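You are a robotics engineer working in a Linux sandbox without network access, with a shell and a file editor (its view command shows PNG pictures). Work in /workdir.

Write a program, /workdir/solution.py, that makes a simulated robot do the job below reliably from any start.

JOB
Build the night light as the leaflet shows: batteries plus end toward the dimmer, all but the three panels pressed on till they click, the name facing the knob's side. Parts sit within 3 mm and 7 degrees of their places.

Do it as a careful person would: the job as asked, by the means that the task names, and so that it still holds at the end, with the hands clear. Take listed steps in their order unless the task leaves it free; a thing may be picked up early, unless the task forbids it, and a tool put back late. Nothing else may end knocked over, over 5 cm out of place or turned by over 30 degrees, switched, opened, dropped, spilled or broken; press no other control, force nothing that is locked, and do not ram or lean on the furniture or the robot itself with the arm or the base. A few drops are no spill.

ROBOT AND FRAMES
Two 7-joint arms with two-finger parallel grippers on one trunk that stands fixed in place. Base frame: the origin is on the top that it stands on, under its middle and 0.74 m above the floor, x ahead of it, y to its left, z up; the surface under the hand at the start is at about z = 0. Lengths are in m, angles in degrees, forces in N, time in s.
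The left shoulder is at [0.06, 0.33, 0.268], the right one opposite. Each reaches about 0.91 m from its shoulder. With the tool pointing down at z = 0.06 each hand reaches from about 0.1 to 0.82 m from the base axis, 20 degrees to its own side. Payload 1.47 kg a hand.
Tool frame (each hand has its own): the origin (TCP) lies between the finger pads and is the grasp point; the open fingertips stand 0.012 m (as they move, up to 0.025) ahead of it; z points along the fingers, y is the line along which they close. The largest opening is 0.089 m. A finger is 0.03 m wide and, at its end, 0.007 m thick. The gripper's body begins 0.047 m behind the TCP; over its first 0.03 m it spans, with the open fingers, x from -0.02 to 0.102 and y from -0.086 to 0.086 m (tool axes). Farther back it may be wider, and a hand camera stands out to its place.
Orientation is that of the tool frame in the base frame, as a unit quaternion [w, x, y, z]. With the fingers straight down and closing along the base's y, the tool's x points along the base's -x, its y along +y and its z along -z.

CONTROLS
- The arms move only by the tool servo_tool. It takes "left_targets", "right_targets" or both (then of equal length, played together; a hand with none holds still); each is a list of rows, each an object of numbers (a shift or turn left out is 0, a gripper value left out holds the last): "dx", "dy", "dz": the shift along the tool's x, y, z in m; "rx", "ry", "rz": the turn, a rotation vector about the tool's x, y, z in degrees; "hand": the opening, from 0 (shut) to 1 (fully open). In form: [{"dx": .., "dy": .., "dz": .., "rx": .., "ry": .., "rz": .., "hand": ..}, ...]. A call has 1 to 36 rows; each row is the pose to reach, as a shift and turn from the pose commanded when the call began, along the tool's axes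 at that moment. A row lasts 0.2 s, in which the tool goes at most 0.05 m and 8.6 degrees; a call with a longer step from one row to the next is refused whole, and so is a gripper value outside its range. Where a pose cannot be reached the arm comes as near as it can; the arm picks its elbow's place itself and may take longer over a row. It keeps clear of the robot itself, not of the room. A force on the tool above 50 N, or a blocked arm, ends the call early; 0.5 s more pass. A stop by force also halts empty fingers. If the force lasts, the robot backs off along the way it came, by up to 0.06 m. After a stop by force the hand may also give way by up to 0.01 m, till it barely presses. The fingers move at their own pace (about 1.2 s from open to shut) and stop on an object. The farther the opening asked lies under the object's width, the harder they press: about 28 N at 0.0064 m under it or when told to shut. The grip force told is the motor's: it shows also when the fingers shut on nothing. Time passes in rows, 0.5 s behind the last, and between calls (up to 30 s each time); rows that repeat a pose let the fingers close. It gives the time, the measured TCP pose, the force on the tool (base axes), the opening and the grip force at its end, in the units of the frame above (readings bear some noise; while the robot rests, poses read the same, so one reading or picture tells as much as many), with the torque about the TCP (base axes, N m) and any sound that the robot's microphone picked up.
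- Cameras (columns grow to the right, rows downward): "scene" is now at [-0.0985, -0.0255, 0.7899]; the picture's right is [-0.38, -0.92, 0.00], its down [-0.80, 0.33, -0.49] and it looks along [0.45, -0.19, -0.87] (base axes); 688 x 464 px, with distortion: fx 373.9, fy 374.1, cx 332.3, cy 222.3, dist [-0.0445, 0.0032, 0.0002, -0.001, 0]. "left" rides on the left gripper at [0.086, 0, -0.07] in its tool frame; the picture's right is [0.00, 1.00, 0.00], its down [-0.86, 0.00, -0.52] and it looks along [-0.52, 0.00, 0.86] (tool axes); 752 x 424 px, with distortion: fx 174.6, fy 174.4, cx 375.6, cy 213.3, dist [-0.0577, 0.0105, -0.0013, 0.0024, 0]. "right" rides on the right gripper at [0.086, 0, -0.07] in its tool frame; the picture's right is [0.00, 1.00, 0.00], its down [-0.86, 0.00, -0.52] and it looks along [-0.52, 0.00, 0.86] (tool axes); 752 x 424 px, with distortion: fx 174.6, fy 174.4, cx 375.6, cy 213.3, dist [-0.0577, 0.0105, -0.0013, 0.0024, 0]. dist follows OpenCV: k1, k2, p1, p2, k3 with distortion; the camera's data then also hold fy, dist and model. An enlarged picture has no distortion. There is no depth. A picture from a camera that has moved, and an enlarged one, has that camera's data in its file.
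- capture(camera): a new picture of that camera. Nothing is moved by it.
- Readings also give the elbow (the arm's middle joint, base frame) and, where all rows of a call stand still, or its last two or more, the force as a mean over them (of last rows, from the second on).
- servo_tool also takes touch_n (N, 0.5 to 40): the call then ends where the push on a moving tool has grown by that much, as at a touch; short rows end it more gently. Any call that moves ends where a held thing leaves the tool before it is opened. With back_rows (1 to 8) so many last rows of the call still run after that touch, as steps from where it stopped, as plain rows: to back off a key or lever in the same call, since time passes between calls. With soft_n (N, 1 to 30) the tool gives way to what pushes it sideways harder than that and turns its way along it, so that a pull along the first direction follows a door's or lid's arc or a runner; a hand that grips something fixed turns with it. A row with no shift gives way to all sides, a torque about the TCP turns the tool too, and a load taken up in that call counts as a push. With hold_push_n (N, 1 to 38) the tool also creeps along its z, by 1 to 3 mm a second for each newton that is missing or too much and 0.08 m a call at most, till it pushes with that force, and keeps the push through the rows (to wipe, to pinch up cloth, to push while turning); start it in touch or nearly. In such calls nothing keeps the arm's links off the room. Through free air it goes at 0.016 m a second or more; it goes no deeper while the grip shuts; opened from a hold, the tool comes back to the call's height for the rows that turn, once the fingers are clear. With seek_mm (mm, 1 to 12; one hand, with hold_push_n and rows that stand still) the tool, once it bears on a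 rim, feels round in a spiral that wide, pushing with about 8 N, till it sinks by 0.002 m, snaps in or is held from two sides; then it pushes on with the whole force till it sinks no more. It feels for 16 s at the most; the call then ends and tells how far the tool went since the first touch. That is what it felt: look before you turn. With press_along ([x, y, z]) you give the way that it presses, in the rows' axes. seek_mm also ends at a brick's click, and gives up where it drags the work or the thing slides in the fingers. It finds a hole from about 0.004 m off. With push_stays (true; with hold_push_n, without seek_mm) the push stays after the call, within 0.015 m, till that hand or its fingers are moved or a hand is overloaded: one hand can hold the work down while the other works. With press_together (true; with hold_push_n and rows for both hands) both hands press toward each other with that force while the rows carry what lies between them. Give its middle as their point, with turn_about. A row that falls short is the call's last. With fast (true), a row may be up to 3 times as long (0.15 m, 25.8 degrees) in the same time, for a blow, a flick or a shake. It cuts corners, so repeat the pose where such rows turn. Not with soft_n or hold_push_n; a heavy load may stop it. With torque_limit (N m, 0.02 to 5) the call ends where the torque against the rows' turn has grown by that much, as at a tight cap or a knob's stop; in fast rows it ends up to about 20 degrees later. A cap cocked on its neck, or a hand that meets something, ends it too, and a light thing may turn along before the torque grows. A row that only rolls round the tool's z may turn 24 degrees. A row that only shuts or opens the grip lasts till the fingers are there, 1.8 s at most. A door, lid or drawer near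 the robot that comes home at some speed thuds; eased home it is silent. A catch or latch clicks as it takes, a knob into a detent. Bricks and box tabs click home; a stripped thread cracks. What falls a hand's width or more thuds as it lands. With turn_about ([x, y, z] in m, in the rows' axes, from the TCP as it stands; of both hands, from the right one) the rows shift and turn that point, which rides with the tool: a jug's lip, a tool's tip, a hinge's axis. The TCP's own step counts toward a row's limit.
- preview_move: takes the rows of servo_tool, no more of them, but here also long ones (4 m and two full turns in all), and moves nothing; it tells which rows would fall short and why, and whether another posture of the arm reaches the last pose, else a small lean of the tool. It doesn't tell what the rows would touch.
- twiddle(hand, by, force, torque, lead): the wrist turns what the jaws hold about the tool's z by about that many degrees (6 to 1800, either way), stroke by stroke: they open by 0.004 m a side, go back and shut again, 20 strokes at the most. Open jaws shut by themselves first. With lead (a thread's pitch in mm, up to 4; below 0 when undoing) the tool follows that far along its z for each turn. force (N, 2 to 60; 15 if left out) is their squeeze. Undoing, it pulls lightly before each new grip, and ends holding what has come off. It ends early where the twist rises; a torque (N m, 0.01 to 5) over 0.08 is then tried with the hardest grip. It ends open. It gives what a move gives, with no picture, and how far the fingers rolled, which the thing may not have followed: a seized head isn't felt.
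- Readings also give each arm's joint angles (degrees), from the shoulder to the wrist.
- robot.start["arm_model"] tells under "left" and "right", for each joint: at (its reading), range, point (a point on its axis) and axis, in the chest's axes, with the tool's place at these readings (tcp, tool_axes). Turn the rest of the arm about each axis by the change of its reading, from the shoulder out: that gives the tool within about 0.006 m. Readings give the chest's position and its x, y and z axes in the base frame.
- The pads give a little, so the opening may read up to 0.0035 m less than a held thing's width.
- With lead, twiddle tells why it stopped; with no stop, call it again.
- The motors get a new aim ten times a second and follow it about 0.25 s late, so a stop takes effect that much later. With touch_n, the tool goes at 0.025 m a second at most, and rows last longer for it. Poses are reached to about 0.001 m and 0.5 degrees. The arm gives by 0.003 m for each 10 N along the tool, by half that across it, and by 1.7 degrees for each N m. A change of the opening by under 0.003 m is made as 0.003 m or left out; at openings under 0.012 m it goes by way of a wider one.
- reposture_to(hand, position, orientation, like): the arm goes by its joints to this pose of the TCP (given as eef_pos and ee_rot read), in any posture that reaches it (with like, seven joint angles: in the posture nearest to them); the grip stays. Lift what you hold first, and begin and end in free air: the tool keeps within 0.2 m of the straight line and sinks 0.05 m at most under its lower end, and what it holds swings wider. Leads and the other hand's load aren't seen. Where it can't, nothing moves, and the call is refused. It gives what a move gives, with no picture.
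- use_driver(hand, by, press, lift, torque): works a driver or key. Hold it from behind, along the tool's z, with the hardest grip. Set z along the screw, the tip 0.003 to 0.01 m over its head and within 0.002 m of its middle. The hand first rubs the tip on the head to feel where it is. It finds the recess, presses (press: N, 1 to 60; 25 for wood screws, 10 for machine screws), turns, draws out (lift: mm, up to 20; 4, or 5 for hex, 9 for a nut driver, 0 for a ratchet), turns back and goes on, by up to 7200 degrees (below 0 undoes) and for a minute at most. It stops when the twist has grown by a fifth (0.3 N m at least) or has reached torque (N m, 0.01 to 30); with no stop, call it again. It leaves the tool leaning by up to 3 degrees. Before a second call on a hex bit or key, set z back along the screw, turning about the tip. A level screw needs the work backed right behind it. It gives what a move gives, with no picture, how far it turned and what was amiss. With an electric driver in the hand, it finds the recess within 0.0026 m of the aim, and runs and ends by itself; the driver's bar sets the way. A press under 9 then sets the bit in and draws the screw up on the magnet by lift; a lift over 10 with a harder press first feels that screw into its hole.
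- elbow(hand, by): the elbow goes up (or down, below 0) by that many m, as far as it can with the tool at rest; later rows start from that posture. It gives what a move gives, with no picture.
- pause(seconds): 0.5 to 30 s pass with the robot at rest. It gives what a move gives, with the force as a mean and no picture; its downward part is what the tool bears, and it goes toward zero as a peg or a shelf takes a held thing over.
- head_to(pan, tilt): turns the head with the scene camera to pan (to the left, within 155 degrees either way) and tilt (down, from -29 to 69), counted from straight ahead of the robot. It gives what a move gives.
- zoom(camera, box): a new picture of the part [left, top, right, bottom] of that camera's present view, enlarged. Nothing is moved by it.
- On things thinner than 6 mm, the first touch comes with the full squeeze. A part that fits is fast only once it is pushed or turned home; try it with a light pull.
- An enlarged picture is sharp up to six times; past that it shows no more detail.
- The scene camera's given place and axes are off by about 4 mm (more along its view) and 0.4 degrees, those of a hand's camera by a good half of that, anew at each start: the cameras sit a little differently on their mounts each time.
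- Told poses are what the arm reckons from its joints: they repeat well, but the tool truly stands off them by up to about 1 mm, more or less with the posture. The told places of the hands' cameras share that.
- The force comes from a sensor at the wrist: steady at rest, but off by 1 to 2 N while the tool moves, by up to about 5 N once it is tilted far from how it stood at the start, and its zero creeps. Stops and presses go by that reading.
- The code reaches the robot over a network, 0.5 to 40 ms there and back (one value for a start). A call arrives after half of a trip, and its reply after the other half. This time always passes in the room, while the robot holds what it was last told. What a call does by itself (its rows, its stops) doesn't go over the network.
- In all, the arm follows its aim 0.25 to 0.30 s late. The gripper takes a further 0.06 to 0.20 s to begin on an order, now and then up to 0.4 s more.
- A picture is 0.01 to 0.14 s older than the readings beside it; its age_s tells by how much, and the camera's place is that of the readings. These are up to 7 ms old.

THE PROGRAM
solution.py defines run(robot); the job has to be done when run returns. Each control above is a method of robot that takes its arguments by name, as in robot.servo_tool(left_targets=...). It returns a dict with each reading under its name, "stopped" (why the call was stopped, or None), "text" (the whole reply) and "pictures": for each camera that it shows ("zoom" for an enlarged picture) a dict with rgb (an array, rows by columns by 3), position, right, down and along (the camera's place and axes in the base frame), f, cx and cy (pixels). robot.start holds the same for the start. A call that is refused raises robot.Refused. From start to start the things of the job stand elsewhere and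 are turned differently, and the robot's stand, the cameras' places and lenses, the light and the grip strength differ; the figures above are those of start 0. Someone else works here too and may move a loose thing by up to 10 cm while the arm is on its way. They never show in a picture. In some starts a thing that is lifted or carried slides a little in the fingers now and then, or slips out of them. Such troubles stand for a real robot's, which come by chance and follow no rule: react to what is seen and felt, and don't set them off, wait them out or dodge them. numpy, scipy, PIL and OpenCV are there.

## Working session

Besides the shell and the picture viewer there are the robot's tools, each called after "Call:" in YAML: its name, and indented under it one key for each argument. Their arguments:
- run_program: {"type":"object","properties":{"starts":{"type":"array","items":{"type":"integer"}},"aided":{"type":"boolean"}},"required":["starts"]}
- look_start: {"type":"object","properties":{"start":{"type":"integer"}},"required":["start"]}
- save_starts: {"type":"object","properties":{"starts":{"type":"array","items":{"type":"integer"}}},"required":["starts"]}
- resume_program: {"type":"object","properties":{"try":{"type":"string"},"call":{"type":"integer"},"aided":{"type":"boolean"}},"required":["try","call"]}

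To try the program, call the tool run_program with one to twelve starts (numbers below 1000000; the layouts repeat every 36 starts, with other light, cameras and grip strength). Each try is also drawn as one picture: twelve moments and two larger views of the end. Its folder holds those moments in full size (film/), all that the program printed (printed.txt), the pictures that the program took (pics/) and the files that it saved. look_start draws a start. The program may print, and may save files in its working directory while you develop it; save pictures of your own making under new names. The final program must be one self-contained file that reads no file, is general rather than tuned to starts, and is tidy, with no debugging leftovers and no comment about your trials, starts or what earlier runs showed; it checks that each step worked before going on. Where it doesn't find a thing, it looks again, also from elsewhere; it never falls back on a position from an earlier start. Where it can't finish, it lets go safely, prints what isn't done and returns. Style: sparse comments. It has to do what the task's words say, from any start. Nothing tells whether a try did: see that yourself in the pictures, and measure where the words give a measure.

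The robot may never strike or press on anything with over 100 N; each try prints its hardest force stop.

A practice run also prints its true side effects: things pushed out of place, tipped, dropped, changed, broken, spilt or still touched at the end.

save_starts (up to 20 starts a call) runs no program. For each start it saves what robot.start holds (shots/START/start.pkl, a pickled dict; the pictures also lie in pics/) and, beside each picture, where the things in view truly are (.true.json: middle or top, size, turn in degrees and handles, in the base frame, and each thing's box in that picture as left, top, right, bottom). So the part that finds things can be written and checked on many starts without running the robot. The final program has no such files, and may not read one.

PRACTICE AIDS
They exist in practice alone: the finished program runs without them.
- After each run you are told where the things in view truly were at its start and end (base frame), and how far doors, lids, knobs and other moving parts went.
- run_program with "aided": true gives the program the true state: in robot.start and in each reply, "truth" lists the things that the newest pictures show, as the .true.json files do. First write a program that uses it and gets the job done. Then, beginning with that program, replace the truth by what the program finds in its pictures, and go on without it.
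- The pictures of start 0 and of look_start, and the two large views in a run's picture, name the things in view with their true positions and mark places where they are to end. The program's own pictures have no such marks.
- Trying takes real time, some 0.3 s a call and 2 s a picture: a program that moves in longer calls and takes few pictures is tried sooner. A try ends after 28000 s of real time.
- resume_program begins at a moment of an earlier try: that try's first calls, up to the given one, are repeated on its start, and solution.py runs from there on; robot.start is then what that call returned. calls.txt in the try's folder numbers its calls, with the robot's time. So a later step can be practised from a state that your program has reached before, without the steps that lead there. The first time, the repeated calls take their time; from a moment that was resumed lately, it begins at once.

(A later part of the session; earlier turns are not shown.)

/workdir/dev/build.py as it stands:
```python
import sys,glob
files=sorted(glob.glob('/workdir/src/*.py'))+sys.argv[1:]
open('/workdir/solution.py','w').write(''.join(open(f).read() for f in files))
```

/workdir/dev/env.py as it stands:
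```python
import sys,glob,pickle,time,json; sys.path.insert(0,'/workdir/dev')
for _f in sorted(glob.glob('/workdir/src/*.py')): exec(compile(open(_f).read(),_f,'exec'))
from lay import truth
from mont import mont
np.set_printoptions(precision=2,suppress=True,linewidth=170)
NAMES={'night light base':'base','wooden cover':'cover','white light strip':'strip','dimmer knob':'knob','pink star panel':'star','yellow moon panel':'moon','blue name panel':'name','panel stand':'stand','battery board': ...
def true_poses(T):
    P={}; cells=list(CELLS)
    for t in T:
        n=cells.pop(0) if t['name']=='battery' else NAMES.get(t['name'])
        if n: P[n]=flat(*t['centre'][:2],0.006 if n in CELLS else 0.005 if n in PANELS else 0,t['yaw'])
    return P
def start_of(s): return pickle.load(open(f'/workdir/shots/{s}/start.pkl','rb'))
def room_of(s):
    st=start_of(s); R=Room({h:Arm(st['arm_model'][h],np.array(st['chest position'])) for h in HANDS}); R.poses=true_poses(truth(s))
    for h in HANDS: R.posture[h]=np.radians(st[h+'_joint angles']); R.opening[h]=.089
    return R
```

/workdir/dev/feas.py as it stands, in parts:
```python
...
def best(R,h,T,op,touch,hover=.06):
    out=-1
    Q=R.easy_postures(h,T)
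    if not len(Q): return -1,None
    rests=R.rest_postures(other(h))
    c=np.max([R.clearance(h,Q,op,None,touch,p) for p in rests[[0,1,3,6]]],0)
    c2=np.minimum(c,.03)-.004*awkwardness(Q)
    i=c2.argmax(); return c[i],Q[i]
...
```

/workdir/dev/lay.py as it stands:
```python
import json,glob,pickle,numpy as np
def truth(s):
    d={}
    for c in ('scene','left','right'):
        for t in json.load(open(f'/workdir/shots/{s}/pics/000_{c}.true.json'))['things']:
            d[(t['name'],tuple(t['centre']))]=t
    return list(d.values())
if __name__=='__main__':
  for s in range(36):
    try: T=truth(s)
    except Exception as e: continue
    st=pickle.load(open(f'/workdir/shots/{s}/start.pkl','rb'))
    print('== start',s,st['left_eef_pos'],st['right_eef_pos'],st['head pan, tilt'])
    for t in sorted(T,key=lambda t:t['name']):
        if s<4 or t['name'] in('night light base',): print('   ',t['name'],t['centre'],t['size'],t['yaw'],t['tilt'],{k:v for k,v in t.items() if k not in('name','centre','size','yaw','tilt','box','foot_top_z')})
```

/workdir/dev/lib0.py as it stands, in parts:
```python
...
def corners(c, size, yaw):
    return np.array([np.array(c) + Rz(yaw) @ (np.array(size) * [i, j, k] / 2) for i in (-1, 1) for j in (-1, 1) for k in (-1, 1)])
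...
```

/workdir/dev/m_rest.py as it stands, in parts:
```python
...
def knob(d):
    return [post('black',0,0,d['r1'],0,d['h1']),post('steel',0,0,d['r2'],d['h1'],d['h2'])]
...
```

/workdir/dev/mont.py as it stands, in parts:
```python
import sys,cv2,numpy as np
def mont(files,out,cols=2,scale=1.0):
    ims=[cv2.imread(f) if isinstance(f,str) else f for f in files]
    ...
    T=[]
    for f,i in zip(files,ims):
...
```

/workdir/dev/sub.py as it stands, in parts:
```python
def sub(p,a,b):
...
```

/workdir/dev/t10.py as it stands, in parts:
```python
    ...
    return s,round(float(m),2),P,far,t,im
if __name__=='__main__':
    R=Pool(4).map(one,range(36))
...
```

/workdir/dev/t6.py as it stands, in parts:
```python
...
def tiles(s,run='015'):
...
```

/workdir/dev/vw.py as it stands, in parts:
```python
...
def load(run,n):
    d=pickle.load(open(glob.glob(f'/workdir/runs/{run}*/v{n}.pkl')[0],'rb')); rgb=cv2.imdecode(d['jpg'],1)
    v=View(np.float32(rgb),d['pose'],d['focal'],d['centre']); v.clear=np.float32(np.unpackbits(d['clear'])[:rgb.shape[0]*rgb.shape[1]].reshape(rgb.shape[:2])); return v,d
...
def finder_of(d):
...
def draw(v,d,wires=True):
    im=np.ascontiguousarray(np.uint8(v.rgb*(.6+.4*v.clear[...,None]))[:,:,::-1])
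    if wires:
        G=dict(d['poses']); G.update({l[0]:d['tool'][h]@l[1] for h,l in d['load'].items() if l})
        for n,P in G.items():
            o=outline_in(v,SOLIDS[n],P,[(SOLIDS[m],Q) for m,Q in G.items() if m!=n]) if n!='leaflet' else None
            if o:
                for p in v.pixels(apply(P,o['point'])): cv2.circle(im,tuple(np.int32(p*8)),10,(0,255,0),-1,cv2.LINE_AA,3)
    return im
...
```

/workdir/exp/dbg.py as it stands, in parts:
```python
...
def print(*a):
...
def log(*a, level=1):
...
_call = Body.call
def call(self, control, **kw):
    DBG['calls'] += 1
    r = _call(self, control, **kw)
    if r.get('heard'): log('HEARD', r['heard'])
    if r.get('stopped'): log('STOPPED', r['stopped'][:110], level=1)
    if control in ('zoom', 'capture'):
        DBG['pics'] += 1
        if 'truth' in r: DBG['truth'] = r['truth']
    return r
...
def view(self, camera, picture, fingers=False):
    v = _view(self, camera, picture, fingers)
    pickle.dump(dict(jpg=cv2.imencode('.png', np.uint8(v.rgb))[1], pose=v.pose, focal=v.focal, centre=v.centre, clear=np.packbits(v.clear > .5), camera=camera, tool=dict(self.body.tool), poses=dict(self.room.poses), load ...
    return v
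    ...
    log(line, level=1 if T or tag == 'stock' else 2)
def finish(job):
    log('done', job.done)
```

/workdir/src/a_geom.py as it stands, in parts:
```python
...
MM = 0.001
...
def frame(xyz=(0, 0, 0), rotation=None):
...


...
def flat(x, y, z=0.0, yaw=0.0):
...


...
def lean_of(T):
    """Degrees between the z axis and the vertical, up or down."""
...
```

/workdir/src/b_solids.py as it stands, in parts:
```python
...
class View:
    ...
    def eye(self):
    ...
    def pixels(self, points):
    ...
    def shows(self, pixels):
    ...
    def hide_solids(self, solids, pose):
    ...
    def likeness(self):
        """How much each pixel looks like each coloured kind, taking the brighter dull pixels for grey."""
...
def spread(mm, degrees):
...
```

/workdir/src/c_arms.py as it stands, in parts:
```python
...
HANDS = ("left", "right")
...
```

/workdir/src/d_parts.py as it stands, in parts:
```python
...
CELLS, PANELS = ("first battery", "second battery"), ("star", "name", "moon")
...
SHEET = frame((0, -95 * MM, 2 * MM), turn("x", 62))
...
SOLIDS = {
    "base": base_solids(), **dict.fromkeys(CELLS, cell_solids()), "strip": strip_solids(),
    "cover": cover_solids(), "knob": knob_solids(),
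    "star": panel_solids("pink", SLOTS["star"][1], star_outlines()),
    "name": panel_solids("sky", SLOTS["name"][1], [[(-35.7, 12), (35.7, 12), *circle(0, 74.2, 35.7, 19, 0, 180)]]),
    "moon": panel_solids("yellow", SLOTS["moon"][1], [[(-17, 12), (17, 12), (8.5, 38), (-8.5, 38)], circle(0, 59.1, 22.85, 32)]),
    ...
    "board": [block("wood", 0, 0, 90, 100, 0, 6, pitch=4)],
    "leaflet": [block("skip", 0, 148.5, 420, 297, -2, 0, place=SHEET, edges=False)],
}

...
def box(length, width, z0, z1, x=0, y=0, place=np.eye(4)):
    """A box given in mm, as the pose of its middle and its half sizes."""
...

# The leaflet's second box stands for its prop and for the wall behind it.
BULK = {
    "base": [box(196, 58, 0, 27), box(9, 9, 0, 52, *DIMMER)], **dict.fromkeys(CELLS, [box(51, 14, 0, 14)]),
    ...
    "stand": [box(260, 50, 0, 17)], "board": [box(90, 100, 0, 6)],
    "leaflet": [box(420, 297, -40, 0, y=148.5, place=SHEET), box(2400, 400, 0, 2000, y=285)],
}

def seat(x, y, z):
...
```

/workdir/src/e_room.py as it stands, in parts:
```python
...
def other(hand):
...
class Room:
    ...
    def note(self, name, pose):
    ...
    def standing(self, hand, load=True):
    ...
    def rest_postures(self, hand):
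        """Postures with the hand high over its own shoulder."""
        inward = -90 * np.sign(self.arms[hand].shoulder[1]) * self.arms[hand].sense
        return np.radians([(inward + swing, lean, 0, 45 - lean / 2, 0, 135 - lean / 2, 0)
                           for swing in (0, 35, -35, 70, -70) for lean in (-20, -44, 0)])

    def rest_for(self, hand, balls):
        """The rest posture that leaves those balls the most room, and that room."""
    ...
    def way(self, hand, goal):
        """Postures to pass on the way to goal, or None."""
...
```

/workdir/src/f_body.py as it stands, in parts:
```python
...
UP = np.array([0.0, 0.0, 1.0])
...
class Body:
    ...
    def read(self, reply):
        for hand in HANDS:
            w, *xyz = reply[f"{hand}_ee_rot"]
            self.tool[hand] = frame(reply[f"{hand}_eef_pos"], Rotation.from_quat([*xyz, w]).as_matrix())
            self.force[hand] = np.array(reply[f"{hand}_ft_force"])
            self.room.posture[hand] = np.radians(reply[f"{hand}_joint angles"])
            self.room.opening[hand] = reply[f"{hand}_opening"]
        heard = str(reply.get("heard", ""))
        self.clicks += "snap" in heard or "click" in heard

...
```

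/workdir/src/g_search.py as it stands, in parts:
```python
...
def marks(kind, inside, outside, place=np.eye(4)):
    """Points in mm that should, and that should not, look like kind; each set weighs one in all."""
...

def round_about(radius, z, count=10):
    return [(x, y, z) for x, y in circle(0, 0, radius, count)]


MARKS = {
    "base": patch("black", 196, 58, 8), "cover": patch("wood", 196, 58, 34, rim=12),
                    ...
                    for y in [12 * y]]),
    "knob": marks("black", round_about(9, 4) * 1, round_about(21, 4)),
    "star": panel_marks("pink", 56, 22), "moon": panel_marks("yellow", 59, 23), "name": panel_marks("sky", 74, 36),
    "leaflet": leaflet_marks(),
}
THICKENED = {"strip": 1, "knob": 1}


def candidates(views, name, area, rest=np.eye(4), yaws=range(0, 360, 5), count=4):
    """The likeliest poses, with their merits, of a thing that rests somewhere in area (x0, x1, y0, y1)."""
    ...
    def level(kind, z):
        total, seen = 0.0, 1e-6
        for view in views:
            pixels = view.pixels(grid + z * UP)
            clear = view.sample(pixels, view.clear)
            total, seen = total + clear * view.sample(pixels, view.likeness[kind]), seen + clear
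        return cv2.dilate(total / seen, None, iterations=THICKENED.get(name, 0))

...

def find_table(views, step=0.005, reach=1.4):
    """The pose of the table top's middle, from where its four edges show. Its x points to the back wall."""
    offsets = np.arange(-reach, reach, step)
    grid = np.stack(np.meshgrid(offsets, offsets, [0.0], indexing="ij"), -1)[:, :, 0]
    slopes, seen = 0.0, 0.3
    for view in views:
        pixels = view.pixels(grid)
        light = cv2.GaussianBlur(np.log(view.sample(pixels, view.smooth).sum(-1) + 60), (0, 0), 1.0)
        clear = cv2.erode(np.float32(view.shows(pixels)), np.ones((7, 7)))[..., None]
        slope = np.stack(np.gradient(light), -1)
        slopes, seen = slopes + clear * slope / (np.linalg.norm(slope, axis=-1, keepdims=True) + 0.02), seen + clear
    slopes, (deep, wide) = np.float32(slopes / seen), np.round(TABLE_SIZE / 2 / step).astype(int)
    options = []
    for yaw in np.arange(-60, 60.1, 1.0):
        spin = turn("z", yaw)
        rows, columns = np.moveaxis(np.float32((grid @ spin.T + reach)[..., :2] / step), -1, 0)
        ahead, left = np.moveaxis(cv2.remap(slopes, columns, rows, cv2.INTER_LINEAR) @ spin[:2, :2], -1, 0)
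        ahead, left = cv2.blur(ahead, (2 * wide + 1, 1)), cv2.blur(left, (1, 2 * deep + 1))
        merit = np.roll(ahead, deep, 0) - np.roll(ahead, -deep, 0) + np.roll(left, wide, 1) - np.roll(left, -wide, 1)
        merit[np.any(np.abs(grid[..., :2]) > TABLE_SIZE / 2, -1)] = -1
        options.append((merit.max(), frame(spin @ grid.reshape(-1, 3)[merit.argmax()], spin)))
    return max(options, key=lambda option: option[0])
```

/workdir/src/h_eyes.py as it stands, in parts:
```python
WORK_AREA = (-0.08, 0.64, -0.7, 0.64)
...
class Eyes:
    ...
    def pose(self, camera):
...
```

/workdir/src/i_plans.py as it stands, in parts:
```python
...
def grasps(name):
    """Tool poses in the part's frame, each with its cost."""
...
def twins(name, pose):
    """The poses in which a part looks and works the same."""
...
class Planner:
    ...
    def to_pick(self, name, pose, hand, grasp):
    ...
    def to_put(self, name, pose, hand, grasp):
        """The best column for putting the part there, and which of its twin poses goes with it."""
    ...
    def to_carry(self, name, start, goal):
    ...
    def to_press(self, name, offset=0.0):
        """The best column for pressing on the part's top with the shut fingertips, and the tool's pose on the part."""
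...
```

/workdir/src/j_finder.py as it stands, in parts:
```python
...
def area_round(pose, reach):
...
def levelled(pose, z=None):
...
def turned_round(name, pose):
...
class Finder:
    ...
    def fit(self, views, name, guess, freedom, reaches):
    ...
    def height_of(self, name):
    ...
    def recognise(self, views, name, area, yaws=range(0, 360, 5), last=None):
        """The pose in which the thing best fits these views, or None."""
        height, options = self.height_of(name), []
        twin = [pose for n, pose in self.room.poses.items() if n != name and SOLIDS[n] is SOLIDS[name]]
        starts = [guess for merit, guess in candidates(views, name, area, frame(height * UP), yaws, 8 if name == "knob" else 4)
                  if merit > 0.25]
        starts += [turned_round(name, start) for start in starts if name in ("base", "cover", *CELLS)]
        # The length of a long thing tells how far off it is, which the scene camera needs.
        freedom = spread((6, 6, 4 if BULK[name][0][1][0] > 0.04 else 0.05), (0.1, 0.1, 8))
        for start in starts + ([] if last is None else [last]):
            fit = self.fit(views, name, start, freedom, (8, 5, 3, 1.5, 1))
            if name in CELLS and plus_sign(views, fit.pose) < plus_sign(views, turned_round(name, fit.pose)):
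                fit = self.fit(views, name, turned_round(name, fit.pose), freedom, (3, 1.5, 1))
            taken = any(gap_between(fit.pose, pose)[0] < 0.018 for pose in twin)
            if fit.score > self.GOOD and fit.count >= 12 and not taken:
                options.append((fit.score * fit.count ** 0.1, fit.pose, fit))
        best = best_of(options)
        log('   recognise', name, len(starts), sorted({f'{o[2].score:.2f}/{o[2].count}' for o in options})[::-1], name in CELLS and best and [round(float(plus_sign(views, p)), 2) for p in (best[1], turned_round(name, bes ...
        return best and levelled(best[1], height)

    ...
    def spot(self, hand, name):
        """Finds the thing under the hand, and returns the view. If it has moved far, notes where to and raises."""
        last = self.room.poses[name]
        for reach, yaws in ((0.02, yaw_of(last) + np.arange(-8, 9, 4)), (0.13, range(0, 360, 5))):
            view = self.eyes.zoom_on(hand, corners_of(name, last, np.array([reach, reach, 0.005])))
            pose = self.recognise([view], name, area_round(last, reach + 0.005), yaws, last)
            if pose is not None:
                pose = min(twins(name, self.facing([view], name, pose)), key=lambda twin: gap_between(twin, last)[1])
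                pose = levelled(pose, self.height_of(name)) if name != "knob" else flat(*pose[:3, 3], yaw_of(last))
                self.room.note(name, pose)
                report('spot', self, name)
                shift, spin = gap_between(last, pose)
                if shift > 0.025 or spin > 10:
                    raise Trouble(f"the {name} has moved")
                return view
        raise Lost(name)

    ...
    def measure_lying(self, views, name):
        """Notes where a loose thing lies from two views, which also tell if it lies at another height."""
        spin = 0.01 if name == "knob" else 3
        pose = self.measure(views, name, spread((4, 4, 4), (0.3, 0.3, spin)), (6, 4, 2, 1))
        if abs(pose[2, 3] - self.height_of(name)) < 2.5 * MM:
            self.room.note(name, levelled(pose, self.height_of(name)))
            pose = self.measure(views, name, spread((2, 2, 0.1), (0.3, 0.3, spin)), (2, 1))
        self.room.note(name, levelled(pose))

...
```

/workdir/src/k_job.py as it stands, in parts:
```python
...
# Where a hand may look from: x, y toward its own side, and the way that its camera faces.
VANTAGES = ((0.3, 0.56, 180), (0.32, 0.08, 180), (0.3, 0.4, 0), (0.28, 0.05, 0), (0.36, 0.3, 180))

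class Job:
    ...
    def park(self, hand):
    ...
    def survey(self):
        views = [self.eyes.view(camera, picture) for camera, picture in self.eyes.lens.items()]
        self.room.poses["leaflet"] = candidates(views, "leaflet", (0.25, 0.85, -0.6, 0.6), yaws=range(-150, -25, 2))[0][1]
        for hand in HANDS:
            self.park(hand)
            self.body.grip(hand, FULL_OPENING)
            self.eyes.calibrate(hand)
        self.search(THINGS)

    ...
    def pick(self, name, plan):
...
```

```bash
cd /workdir/dev; cat sub.py; cat feas2.py; cat brief.sh
python3 - <<'E'
from sub import *
sub('d_parts','''# The leaflet's second box stands for its prop and for the wall behind it.
''','''# The table's boxes are the two walls of its corner and the room kept for what stands in its far corners.
''')
sub('d_parts','''    "leaflet": [box(420, 297, -40, 0, y=148.5, place=SHEET), box(2400, 400, 0, 2000, y=285)],
''','''    "leaflet": [box(420, 297, -40, 0, y=148.5, place=SHEET), box(420, 200, 0, 270, y=140)],
    "table": [box(1000, 4000, -740, 2500, x=925), box(4000, 1000, -740, 2500, y=1270),
              box(230, 260, 0, 130, 310, 570), box(230, 260, 0, 170, 310, -570)],
''')
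sub('d_parts','''place=SHEET, edges=False)],
}''','''place=SHEET, edges=False)], "table": [],
}''')
sub('g_search','return max(options, key=lambda option: option[0])','return max(options, key=lambda option: option[0])[1]')
sub('e_room','for lean in (-20, -44, 0)]','for lean in (-20, -44, -8, 10)]')
E
sed -i "s/R.poses=true_poses(truth(s))/R.poses=true_poses(truth(s)); R.poses['table']=pickle.load(open('\/workdir\/dev\/tables.pkl','rb'))[s]/" env.py; sed -i "s/if n!='leaflet' else None/if n not in ('leaflet','table') else None/" vw.py
```

```text
def sub(p,a,b):
    p='/workdir/'+p; s=open(p).read(); assert s.count(a)==1,(p,a,s.count(a)); open(p,'w').write(s.replace(a,b))
def between(p,a,b,new):
    p='/workdir/'+p; s=open(p).read(); i=s.index(a); j=s.index(b,i+1) if b else len(s); open(p,'w').write(s[:i]+new+s[j:])
from env import *
for s in (map(int,sys.argv[1:]) if sys.argv[1:] else range(36)):
    R=room_of(s); t0=time.time(); line=f'{s:2d} '; P=Planner(R)
    for h in HANDS: R.posture[h]=R.rest_postures(h)[0]
    for n in [*CELLS,'strip','cover','knob','star','moon','name']:
        p=P.to_carry(n,R.poses[n],P.seat(n))
        if p: line+=f'{n[:2]}:{p.pick.hand[0]}{p.merit*1e3:.0f}'+(f'/t{lean_of(p.grasp):.0f}' if lean_of(p.grasp)>1 else '')
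        else:
            a=[h[0] for h in HANDS if any(P.to_pick(n,R.poses[n],h,g) for c,g in grasps(n))]; b=[h[0] for h in HANDS if any(P.to_put(n,P.seat(n),h,g) for c,g in grasps(n))]
            line+=f'{n[:2]}:!!{"".join(a)}>{"".join(b)}'
        R.poses[n]=P.seat(n)
        if n not in PANELS:
            p=P.to_press(n); line+=',!!P' if not p else f',P{p[1].hand[0]}{p[0]*1e3:.0f}/{lean_of(p[2]):.0f}' if p[0]<.012 else ''
        P.built.append(n); line+=' '
    print(line,f'{time.time()-t0:.1f}s',flush=True)
for R in /workdir/runs/$1*; do echo "== $R"; grep -E "PRINT|STOPPED|posture|plan |rests at|pressed to|done|HEARD [^s]" $R/log.txt | sed -E 's/\[ *(-?[0-9.]+) +-?[0-9.]+ +[0-9.]+ *\]/\1/; s/ +/ /g; s/ True//' | cut -c1-150 | awk '/plan |PRINT|STOPPED|done|posture/{printf "\n"} {printf "%s ", $0}'; echo; doneTraceback (most recent call last):
  File "<stdin>", line 2, in <module>
  File "/workdir/dev/sub.py", line 2, in sub
    p='/workdir/'+p; s=open(p).read(); assert s.count(a)==1,(p,a,s.count(a)); open(p,'w').write(s.replace(a,b))
                       ~~~~^^^
FileNotFoundError: [Errno 2] No such file or directory: '/workdir/d_parts'
```

```bash
cd /workdir/dev; cat > sub.py <<'E'
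import glob
def _p(p): return '/workdir/'+p if '/' in p else glob.glob(f'/workdir/src/{p}*.py')[0]
def sub(p,a,b):
    p=_p(p); s=open(p).read(); assert s.count(a)==1,(p,a,s.count(a)); open(p,'w').write(s.replace(a,b))
def between(p,a,b,new):
    p=_p(p); s=open(p).read(); i=s.index(a); j=s.index(b,i+1) if b else len(s); open(p,'w').write(s[:i]+new+s[j:])
E
python3 - <<'E'
from sub import *
sub('d','''# The leaflet's second box stands for its prop and for the wall behind it.
''','''# The table's boxes are the two walls of its corner and the room kept for what stands in its far corners.
''')
sub('d','''    "leaflet": [box(420, 297, -40, 0, y=148.5, place=SHEET), box(2400, 400, 0, 2000, y=285)],
''','''    "leaflet": [box(420, 297, -40, 0, y=148.5, place=SHEET), box(420, 60, 0, 265, y=70)],
    "table": [box(1000, 4000, -740, 2500, x=925), box(4000, 1000, -740, 2500, y=1270),
              box(230, 260, 0, 130, 310, 570), box(230, 260, 0, 170, 310, -570)],
''')
sub('d','''place=SHEET, edges=False)],
}''','''place=SHEET, edges=False)], "table": [],
}''')
sub('g','return max(options, key=lambda option: option[0])','return max(options, key=lambda option: option[0])[1]')
sub('e','for lean in (-20, -44, 0)]','for lean in (-20, -44, -8, 10)]')
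E
cat > feas2.py <<'E'
from env import *
from multiprocessing import Pool
def one(s):
    R=room_of(s); t0=time.time(); line=f'{s:2d} '; P=Planner(R)
    for h in HANDS:
        q,g=R.rest_for(h,R.standing(other(h))); w=R.way(h,q); line+=f'{h[0]}{np.degrees(q[:2]).round().astype(int)}{g*1e3:.0f}/{w and len(w)} '.replace('  ',' '); R.posture[h]=q
    for n in [*CELLS,'strip','cover','knob','star','moon','name']:
        p=P.to_carry(n,R.poses[n],R.seat(n))
        if p: line+=f'{n[:2]}:{p.pick.hand[0]}{p.merit*1e3:.0f}'+(f'/t{lean_of(p.grasp):.0f}' if lean_of(p.grasp)>1 else '')
        else:
            a=[h[0] for h in HANDS if any(P.to_pick(n,R.poses[n],h,g) for c,g in grasps(n))]; b=[h[0] for h in HANDS if any(P.to_put(n,R.seat(n),h,g) for c,g in grasps(n))]
            line+=f'{n[:2]}:!!{"".join(a)}>{"".join(b)}'
        R.poses[n]=R.seat(n)
        if n not in PANELS:
            p=P.to_press(n); line+=',!!P' if not p else f',P{p[1].hand[0]}{p[0]*1e3:.0f}/{lean_of(p[2]):.0f}' if p[0]<.012 else ''
        R.built.append(n); line+=' '
    return line+f'{time.time()-t0:.0f}s'
if __name__=='__main__':
    for l in Pool(2).imap(one,list(map(int,sys.argv[1:])) or range(36)): print(l,flush=True)
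E
OMP_NUM_THREADS=1 timeout 560 python3 feas2.py
```

```text
 0 l[55 -8]62/1 r[ 20 -20]48/1 fi:l18 se:l18 st:l19 co:r13 kn:l16 st:r16 mo:r19 na:r15 2s
 1 l[55 10]83/1 r[ 20 -20]48/1 fi:l19 se:l19 st:l19 co:r2/t30 kn:l14/t15 st:r15 mo:r19 na:r16 2s
 2 l[20 10]83/1 r[ 20 -20]48/1 fi:l18 se:l19 st:l16 co:l15 kn:l16 st:r17 mo:r10/t15 na:r13 2s
 3 l[55 -8]62/1 r[ 20 -20]48/1 fi:r3/t24 se:r19 st:l12 co:l19 kn:r16 st:r19 mo:r19 na:r16 2s
 4 l[55 10]83/1 r[ 20 -20]48/1 fi:l19 se:l19 st:l19 co:l15 kn:l17 st:r18 mo:r18 na:r16 2s
 5 l[ 55 -20]48/1 r[ 90 -20]48/1 fi:r19 se:r19 st:l19 co:l17 kn:l16 st:l19 mo:l19 na:r14 2s
 6 l[55 -8]62/1 r[ 20 -20]48/1 fi:l19 se:l19 st:l19 co:l16/t15 kn:l16 st:r19 mo:r19 na:r15 2s
 7 l[20 10]83/1 r[ 20 -20]48/1 fi:l5/t12 se:l15 st:l18 co:r6/t15 kn:l16 st:r16 mo:r18 na:r15 2s
 8 l[55 -8]62/1 r[ 90 -20]48/1 fi:r19 se:l19 st:l19 co:l19 kn:l16 st:l19 mo:r19 na:r16 2s
 9 l[55 -8]62/1 r[ 90 -20]48/1 fi:l19 se:l19 st:r19 co:l19 kn:l17 st:l19 mo:r19 na:r16 2s
10 l[55 10]83/1 r[ 20 -20]48/1 fi:l15 se:l17 st:l19 co:!!r>lr kn:l14/t15 st:l12/t30 mo:r16 na:r12 8s
11 l[20 10]83/1 r[ 20 -20]48/1 fi:r19 se:r18 st:l19 co:r13 kn:l16 st:r19 mo:r19 na:r16 2s
12 l[20 10]83/1 r[ 55 -20]48/1 fi:l18 se:l15 st:l19 co:r12/t15 kn:l13/t15,Pl10/12 st:l13/t15 mo:r18 na:r13 3s
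13 l[55 10]83/1 r[ 20 -20]48/1 fi:l15 se:r17 st:l19 co:r16 kn:l12/t15 st:r16 mo:r19 na:r15 2s
14 l[ 55 -20]48/1 r[20 -8]62/1 fi:r18 se:r10 st:r19 co:l17 kn:l16 st:r19 mo:r19 na:r16 2s
15 l[55 -8]62/1 r[ 90 -20]48/1 fi:r19 se:l19 st:r19 co:l19 kn:l16 st:r19 mo:r18 na:r16 2s
16 l[55 -8]62/1 r[ 90 -20]48/1 fi:l17 se:r19 st:r19 co:l15 kn:r16 st:r19 mo:l19 na:r16 2s
17 l[20 -8]62/1 r[20 10]83/1 fi:r19 se:r18 st:l18 co:r11/t15 kn:r16 st:l19 mo:r19 na:r16 2s
18 l[ 55 -20]48/1 r[ 90 -20]48/1 fi:r19 se:r19 st:r19 co:l17 kn:l16 st:l19 mo:r19 na:r16 2s
19 l[ 20 -20]48/1 r[20 10]83/1 fi:r19 se:r19 st:l11 co:r19 kn:r16 st:r19 mo:r19 na:r16 2s
20 l[20 10]83/1 r[ 20 -20]48/1 fi:r19 se:r19 st:l19 co:r13 kn:l16 st:r19 mo:r18 na:r16 2s
21 l[20 10]83/1 r[ 20 -20]48/1 fi:r19 se:r19 st:r18 co:r12/t15 kn:l16 st:r15 mo:r19 na:r16 2s
22 l[ 55 -20]48/1 r[ 90 -20]48/1 fi:r19 se:r19 st:r19 co:r10/t15 kn:r16 st:l19 mo:l19 na:r16 2s
23 l[20 -8]62/1 r[ 20 -20]48/1 fi:l13 se:r17 st:r14 co:r16 kn:l16 st:l16 mo:r19 na:r16 3s
24 l[20 10]83/1 r[20 -8]62/1 fi:r19 se:l19 st:l19 co:r10/t30 kn:l16 st:r19 mo:r18 na:r16 2s
25 l[ 20 -20]48/1 r[20 10]83/1 fi:l16 se:r19 st:l19 co:r19 kn:r16 st:r19 mo:r19 na:r16 2s
26 l[ 55 -20]48/1 r[20 10]83/1 fi:l19 se:l19 st:l15 co:l19 kn:r16 st:l19 mo:l19 na:r16 2s
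27 l[20 10]83/1 r[20 -8]62/1 fi:r19 se:r19 st:r18 co:l19 kn:r14/t15 st:l19 mo:l19 na:r15 2s
28 l[20 10]83/1 r[ 20 -20]48/1 fi:r19 se:r18 st:l19 co:l16 kn:l16 st:r19 mo:r19 na:r16 2s
29 l[20 -8]62/1 r[20 -8]62/1 fi:l19 se:r19 st:r19 co:r13/t15 kn:r16 st:r19 mo:r19 na:r16 2s
30 l[ 55 -20]48/1 r[ 55 -20]48/1 fi:r11/t12 se:r19 st:r19 co:l19 kn:l16 st:l17 mo:r18 na:r16 2s
31 l[20 -8]62/1 r[ 90 -20]48/1 fi:l19 se:r19 st:r19 co:l18 kn:l16 st:r19 mo:r19 na:r16 3s
32 l[ 55 -20]48/1 r[20 -8]62/1 fi:l19 se:r19 st:l19 co:l19 kn:r16 st:l19 mo:l19 na:r13/t15 2s
33 l[ 55 -20]48/1 r[ 55 -20]48/1 fi:l12 se:l16 st:r19 co:l19 kn:l16 st:r19 mo:l19 na:r16 2s
34 l[ 55 -20]48/1 r[ 90 -20]48/1 fi:r19 se:r19 st:r19 co:l16 kn:r16 st:r18 mo:r19 na:r16 2s
35 l[20 10]83/1 r[ 90 -20]48/1 fi:r19 se:r19 st:l19 co:l14 kn:l16 st:r19 mo:r19 na:r16 2s
```

```bash
cd /workdir/dev; cat > t11.py <<'E'
from vw import *
ims=[]
for run,ns in (('018_start1',range(4,10)),('018_start7',range(4,10))):
    for n in ns:
        v,d=load(run,n)
        p=v.pixels(np.array([0.06,-0.03,0]))
        if 20<p[0]<660 and 20<p[1]<440: ims.append(draw(v,d,False)); print(run,n)
mont(ims,'/workdir/pics/m.png',2,.9)
E
python3 t11.py; grep -E "recognise" ../runs/018_start7/log.txt
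```

```text
018_start1 5
018_start7 5
[20/9]    recognise base 8 ['0.97/401'] 
[20/9]    recognise stand 4 ['0.77/146'] 
[20/9]    recognise board 4 ['0.91/83'] 
[20/9]    recognise cover 8 [] 
[20/9]    recognise strip 4 ['1.00/138', '0.82/108', '0.70/114'] 
[20/9]    recognise star 3 ['0.91/115'] 
[20/9]    recognise name 4 ['1.00/71'] 
[20/9]    recognise moon 3 ['0.91/50'] 
[20/9]    recognise first battery 8 ['0.98/82', '0.98/81'] [0.1, 0.01]
[20/9]    recognise second battery 8 ['0.98/81'] [0.11, -0.0]
[20/9]    recognise knob 8 [] 
[26/10]    recognise cover 8 ['0.81/278'] 
[26/10]    recognise knob 8 [] 
```

View /workdir/pics/m.png

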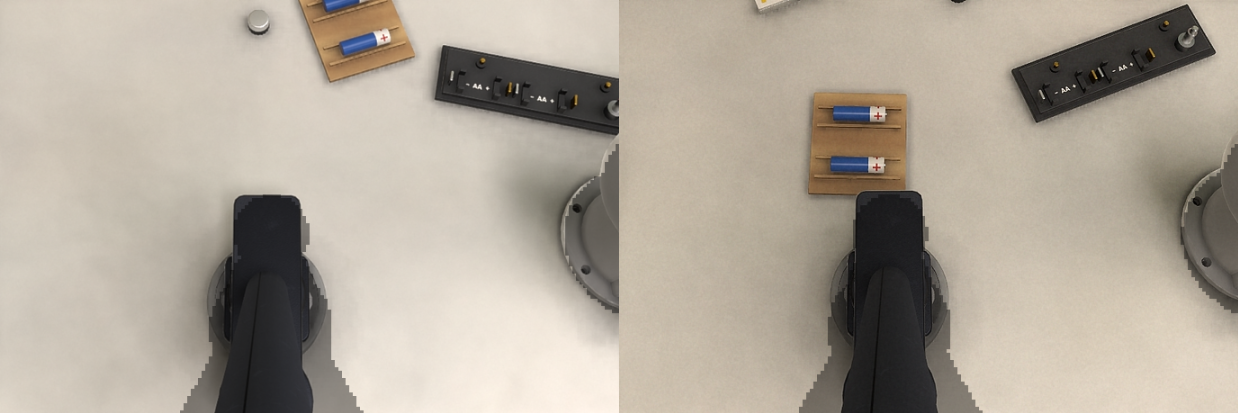

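```bash
cd /workdir/dev; sed -i "s#{run}\*/v#{run}/v#" vw.py; cat > t11.py <<'E'
from vw import *
for run,s in (('018_start1',1),('018_start7',7),('018_start10',10),('018_start3',3)):
    V=[load(run,n)[0] for n in range(4,10)]; d=load(run,10)[1]; F=finder_of(d); F.room.poses.pop('knob',None)
    T=true_poses(truth(s))['knob']
    for n,P in F.room.poses.items():
        for v in V: v.hide_solids(SOLIDS[n],P)
    print(s,T[:2,3])
    for m,g in candidates(V,'knob',WORK_AREA,count=8)[:5]:
        f=F.fit(V,'knob',g,spread((6,6,.05),(.1,.1,8)),(8,5,3,1.5,1)); print('  ',round(float(m),2),g[:2,3],round(f.score,2),f.count,f.shares)
    f=F.fit(V,'knob',T,spread((6,6,.05),(.1,.1,8)),(8,5,3,1.5,1)); print('  true',round(f.score,2),f.count,f.shares, [round(v.focal) for v in V])
E
python3 t11.py
```

```text
1 [ 0.07 -0.07]
   0.63 [0.2  0.42] 0.25 4 {'black': np.float64(0.4444444444444444), 'steel': np.float64(0.0)}
   0.56 [ 0.21 -0.27] 0.56 19 {'black': np.float64(0.6153846153846154), 'steel': np.float64(0.375)}
   0.54 [0.63 0.34] 0.32 8 {'black': np.float64(0.5), 'steel': np.float64(0.0)}
   0.54 [0.63 0.31] 0.4 10 {'black': np.float64(0.4375), 'steel': np.float64(0.3333333333333333)}
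   0.53 [0.62 0.28] 0.32 8 {'black': np.float64(0.25), 'steel': np.float64(0.4444444444444444)}
  true 0.94 15 {'black': np.float64(1.0), 'steel': np.float64(0.8571428571428571)} [905, 951, 924, 1112, 1242, 1149]
7 [ 0.31 -0.07]
   0.74 [0.04 0.04] 0.14 2 {'black': np.float64(0.125), 'steel': np.float64(0.16666666666666666)}
   0.7 [ 0.1  -0.02] 0.0 0 {}
   0.63 [0.1  0.02] 0.0 0 {}
   0.6 [ 0.21 -0.4 ] 0.27 6 {'black': np.float64(0.35714285714285715), 'steel': np.float64(0.125)}
   0.59 [ 0.11 -0.27] 0.12 5 {'black': np.float64(0.20833333333333334), 'steel': np.float64(0.0)}
  true 0.93 26 {'black': np.float64(0.9), 'steel': np.float64(1.0)} [907, 955, 927, 1113, 1250, 1145]
10 [0.28 0.01]
   0.71 [ 0.24 -0.5 ] 0.22 5 {'black': np.float64(0.3333333333333333), 'steel': np.float64(0.0)}
   0.7 [0.04 0.04] 0.21 3 {'black': np.float64(0.1111111111111111)}
   0.69 [0.1  0.03] 0.33 1 {}
   0.65 [0.21 0.43] 0.27 4 {'black': np.float64(0.4444444444444444), 'steel': np.float64(0.0)}
   0.58 [0.02 0.05] 0.0 0 {}
  true 0.89 24 {'black': np.float64(0.8235294117647058), 'steel': np.float64(1.0)} [907, 958, 930, 1110, 1245, 1153]
3 [0.09 0.13]
   0.67 [-0.01 -0.32] 0.2 4 {'black': np.float64(0.3333333333333333), 'steel': np.float64(0.0)}
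   0.65 [0.32 0.15] 0.38 9 {'black': np.float64(0.5), 'steel': np.float64(0.2)}
   0.52 [0.34 0.17] 0.36 8 {'black': np.float64(0.46153846153846156), 'steel': np.float64(0.2222222222222222)}
   0.51 [0.51 0.28] 0.5 12 {'black': np.float64(0.375), 'steel': np.float64(0.75)}
   0.51 [0.29 0.14] 0.47 9 {'black': np.float64(0.6666666666666666), 'steel': np.float64(0.14285714285714285)}
  true 0.89 16 {'black': np.float64(0.9), 'steel': np.float64(0.875)} [927, 949, 925, 1115, 1246, 1150]
```

```bash
cd /workdir/dev; python3 vw.py 018_start3 2 .9 30 31; cat > t12.py <<'E'
from vw import *
v,d=load('018_start3',30); F=finder_of(d); n='second battery'; print([ (t['centre'],t['yaw']) for t in d['truth'] if t['name']=='battery'], d['poses'][n][:3,3])
for z in (0,.006):
  for m,g in candidates([v],n,area_round(d['poses'][n],.025),frame((0,0,z)),range(-2,15,4))[:2]:
    f=F.fit([v],n,g,spread((6,6,.05),(.1,.1,8)),(8,5,3,1.5,1)); print(z,round(float(m),2),g[:2,3]*1e3,f.pose[:3,3]*1e3,round(f.score,2),f.count,f.shares)
E
python3 t12.py
```

```text
[([0.211, 0.027, 0.007], 7.0), ([0.355, -0.067, 0.024], 166.0)] [0.21 0.02 0.01]
0 0.96 [212.17  28.25] [210.5   26.29  -0.  ] 1.0 54 {'cell': np.float64(1.0)}
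0 0.26 [190.17  24.25] [187.56  23.32   0.  ] 0.36 22 {'cell': np.float64(0.30357142857142855)}
0.006 0.95 [210.17  28.25] [207.87  26.08   6.  ] 0.53 29 {'cell': np.float64(0.5272727272727272)}
0.006 0.26 [188.17  22.25] [196.96  24.33   6.  ] 0.23 13 {'cell': np.float64(0.23214285714285715)}
```

```bash
cd /workdir/dev; python3 - <<'E'
from sub import *
sub('g','''    "knob": marks("black", round_about(9, 4) * 1, round_about(21, 4)),
''','')
between('g','def round_about','MARKS = {','')
sub('g','''THICKENED = {"strip": 1, "knob": 1}
''','')
sub('g','iterations=THICKENED.get(name, 0))','iterations=int(kind == "led"))')
sub('g','''def find_table(''','''def specks(views, area):
    """Where small dark things stand by themselves in area, with how nearly each is as wide as the knob."""
    for view in views:
        _, _, boxes, middles = cv2.connectedComponentsWithStats(np.uint8(view.likeness["black"] > 0.5))
        rays = view.rays(middles)
        reaches = (view.eye[2] - 0.005) / np.maximum(-rays[:, 2], 0.01)
        points = view.eye + reaches[:, None] * rays + 0.005 * rays * (1, 1, 0)
        widths = boxes[:, 2:4].max(1) * reaches * (rays @ view.pose[:3, 2]) / view.focal
        for (x, y, _), width, shown in zip(points, widths, view.shows(middles)):
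            if shown and 0.012 < width < 0.045 and area[0] < x < area[1] and area[2] < y < area[3]:
                yield 1 - abs(width - 0.023) / 0.03, flat(x, y)


def find_table(''')
between('j','        height, options = self.height_of(name), []','        # The length of','''        height, options = self.height_of(name), []
        twin = [pose for n, pose in self.room.poses.items() if n != name and SOLIDS[n] is SOLIDS[name]]
        if name == "knob":
            found = sorted(specks(views, area), key=lambda option: -option[0])[:20]
        else:
            found = candidates(views, name, area, frame(height * UP), yaws)
        starts = [guess for merit, guess in found if merit > 0.25]
        starts += [turned_round(name, start) for start in starts if name in ("base", "cover", *CELLS)]
        starts += [levelled(start, 0) for start in starts if name in CELLS]
''')
sub('j','''        return best and levelled(best[1], height)''','''        return best and levelled(best[1], 0 if name in CELLS and best[1][2, 3] < 3 * MM else height)''')
sub('j','''pose = levelled(pose, self.height_of(name)) if name != "knob" else''','''pose = levelled(pose, height) if name != "knob" else''')
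sub('j','''                pose = min(twins(''','''                height = pose[2, 3]
                pose = min(twins(''')
sub('j','''        if abs(pose[2, 3] - self.height_of(name)) < 2.5 * MM:
            self.room.note(name, levelled(pose, self.height_of(name)))''','''        if abs(pose[2, 3] - self.room.poses[name][2, 3]) < 2.5 * MM:
            self.room.note(name, levelled(pose, self.room.poses[name][2, 3]))''')
sub('k','''        self.room.poses["leaflet"] =''','''        self.room.poses["table"] = find_table(views)
        self.room.poses["leaflet"] =''')
sub('k','VANTAGES = ((0.3, 0.56, 180), (0.32, 0.08, 180), (0.3, 0.4, 0), (0.28, 0.05, 0), (0.36, 0.3, 180))','VANTAGES = ((0.3, 0.56, 180), (0.3, 0.08, 180), (0.3, 0.4, 0), (0.28, 0.05, 0), (0.36, 0.3, 180))')
sub('k','''    for hand in HANDS:
        job.park(hand)
    finish(job)''','''    finish(job)
    for hand in HANDS:
        job.park(hand)''')
sub('exp/dbg.py','''    r = _call(self, control, **kw)
''','''    try: r = _call(self, control, **kw)
    except Trouble as t:
        log('REFUSED', control, kw.get('hand'), np.round(kw.get('like', 0)), {h: np.degrees(q).round() for h, q in self.room.posture.items()}, t); raise
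''')
sub('exp/dbg.py',"opening=dict(self.room.opening),","opening=dict(self.room.opening), posture=dict(self.room.posture),")
E
cat > t11.py <<'E'
from vw import *
from t6 import tiles
for s in range(12):
    V=tiles(s); F=finder_of(dict(poses={},load=dict.fromkeys(HANDS),built=['base'],opening={},tool={})); T=true_poses(truth(s))
    F.room.poses={n:p for n,p in T.items() if n!='knob'}
    for n,P in F.room.poses.items():
        for v in V: v.hide_solids(SOLIDS[n],P)
    p=F.recognise(V,'knob',WORK_AREA); print(s,None if p is None else (p-T['knob'])[:2,3]*1e3)
E
python3 t11.py
```

```text
   recognise knob 6 ['1.00/22'] 
0 [3.84 4.32]
   recognise knob 17 ['0.94/15'] 
1 [-6.05 -2.5 ]
   recognise knob 7 ['0.96/22'] 
2 [ 0.28 -5.32]
   recognise knob 10 ['0.89/17'] 
3 [-2.86 -3.14]
   recognise knob 4 ['0.95/19'] 
4 [5.05 5.93]
   recognise knob 11 ['0.95/18'] 
5 [ 2.08 -0.1 ]
   recognise knob 19 ['0.96/22'] 
6 [-6.81 -5.32]
   recognise knob 14 ['0.96/23'] 
7 [12.06  1.23]
   recognise knob 16 ['0.92/44'] 
8 [-6.35  0.7 ]
   recognise knob 14 ['0.96/23'] 
9 [-2.48 -4.21]
   recognise knob 3 ['0.95/20'] 
10 [6.06 3.2 ]
   recognise knob 16 ['1.00/23'] 
11 [-6.92  0.07]
```

```bash
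cd /workdir; python3 dev/build.py exp/dbg.py; python3 -c "import ast;ast.parse(open('solution.py').read())"
```

```text
(no output)
```

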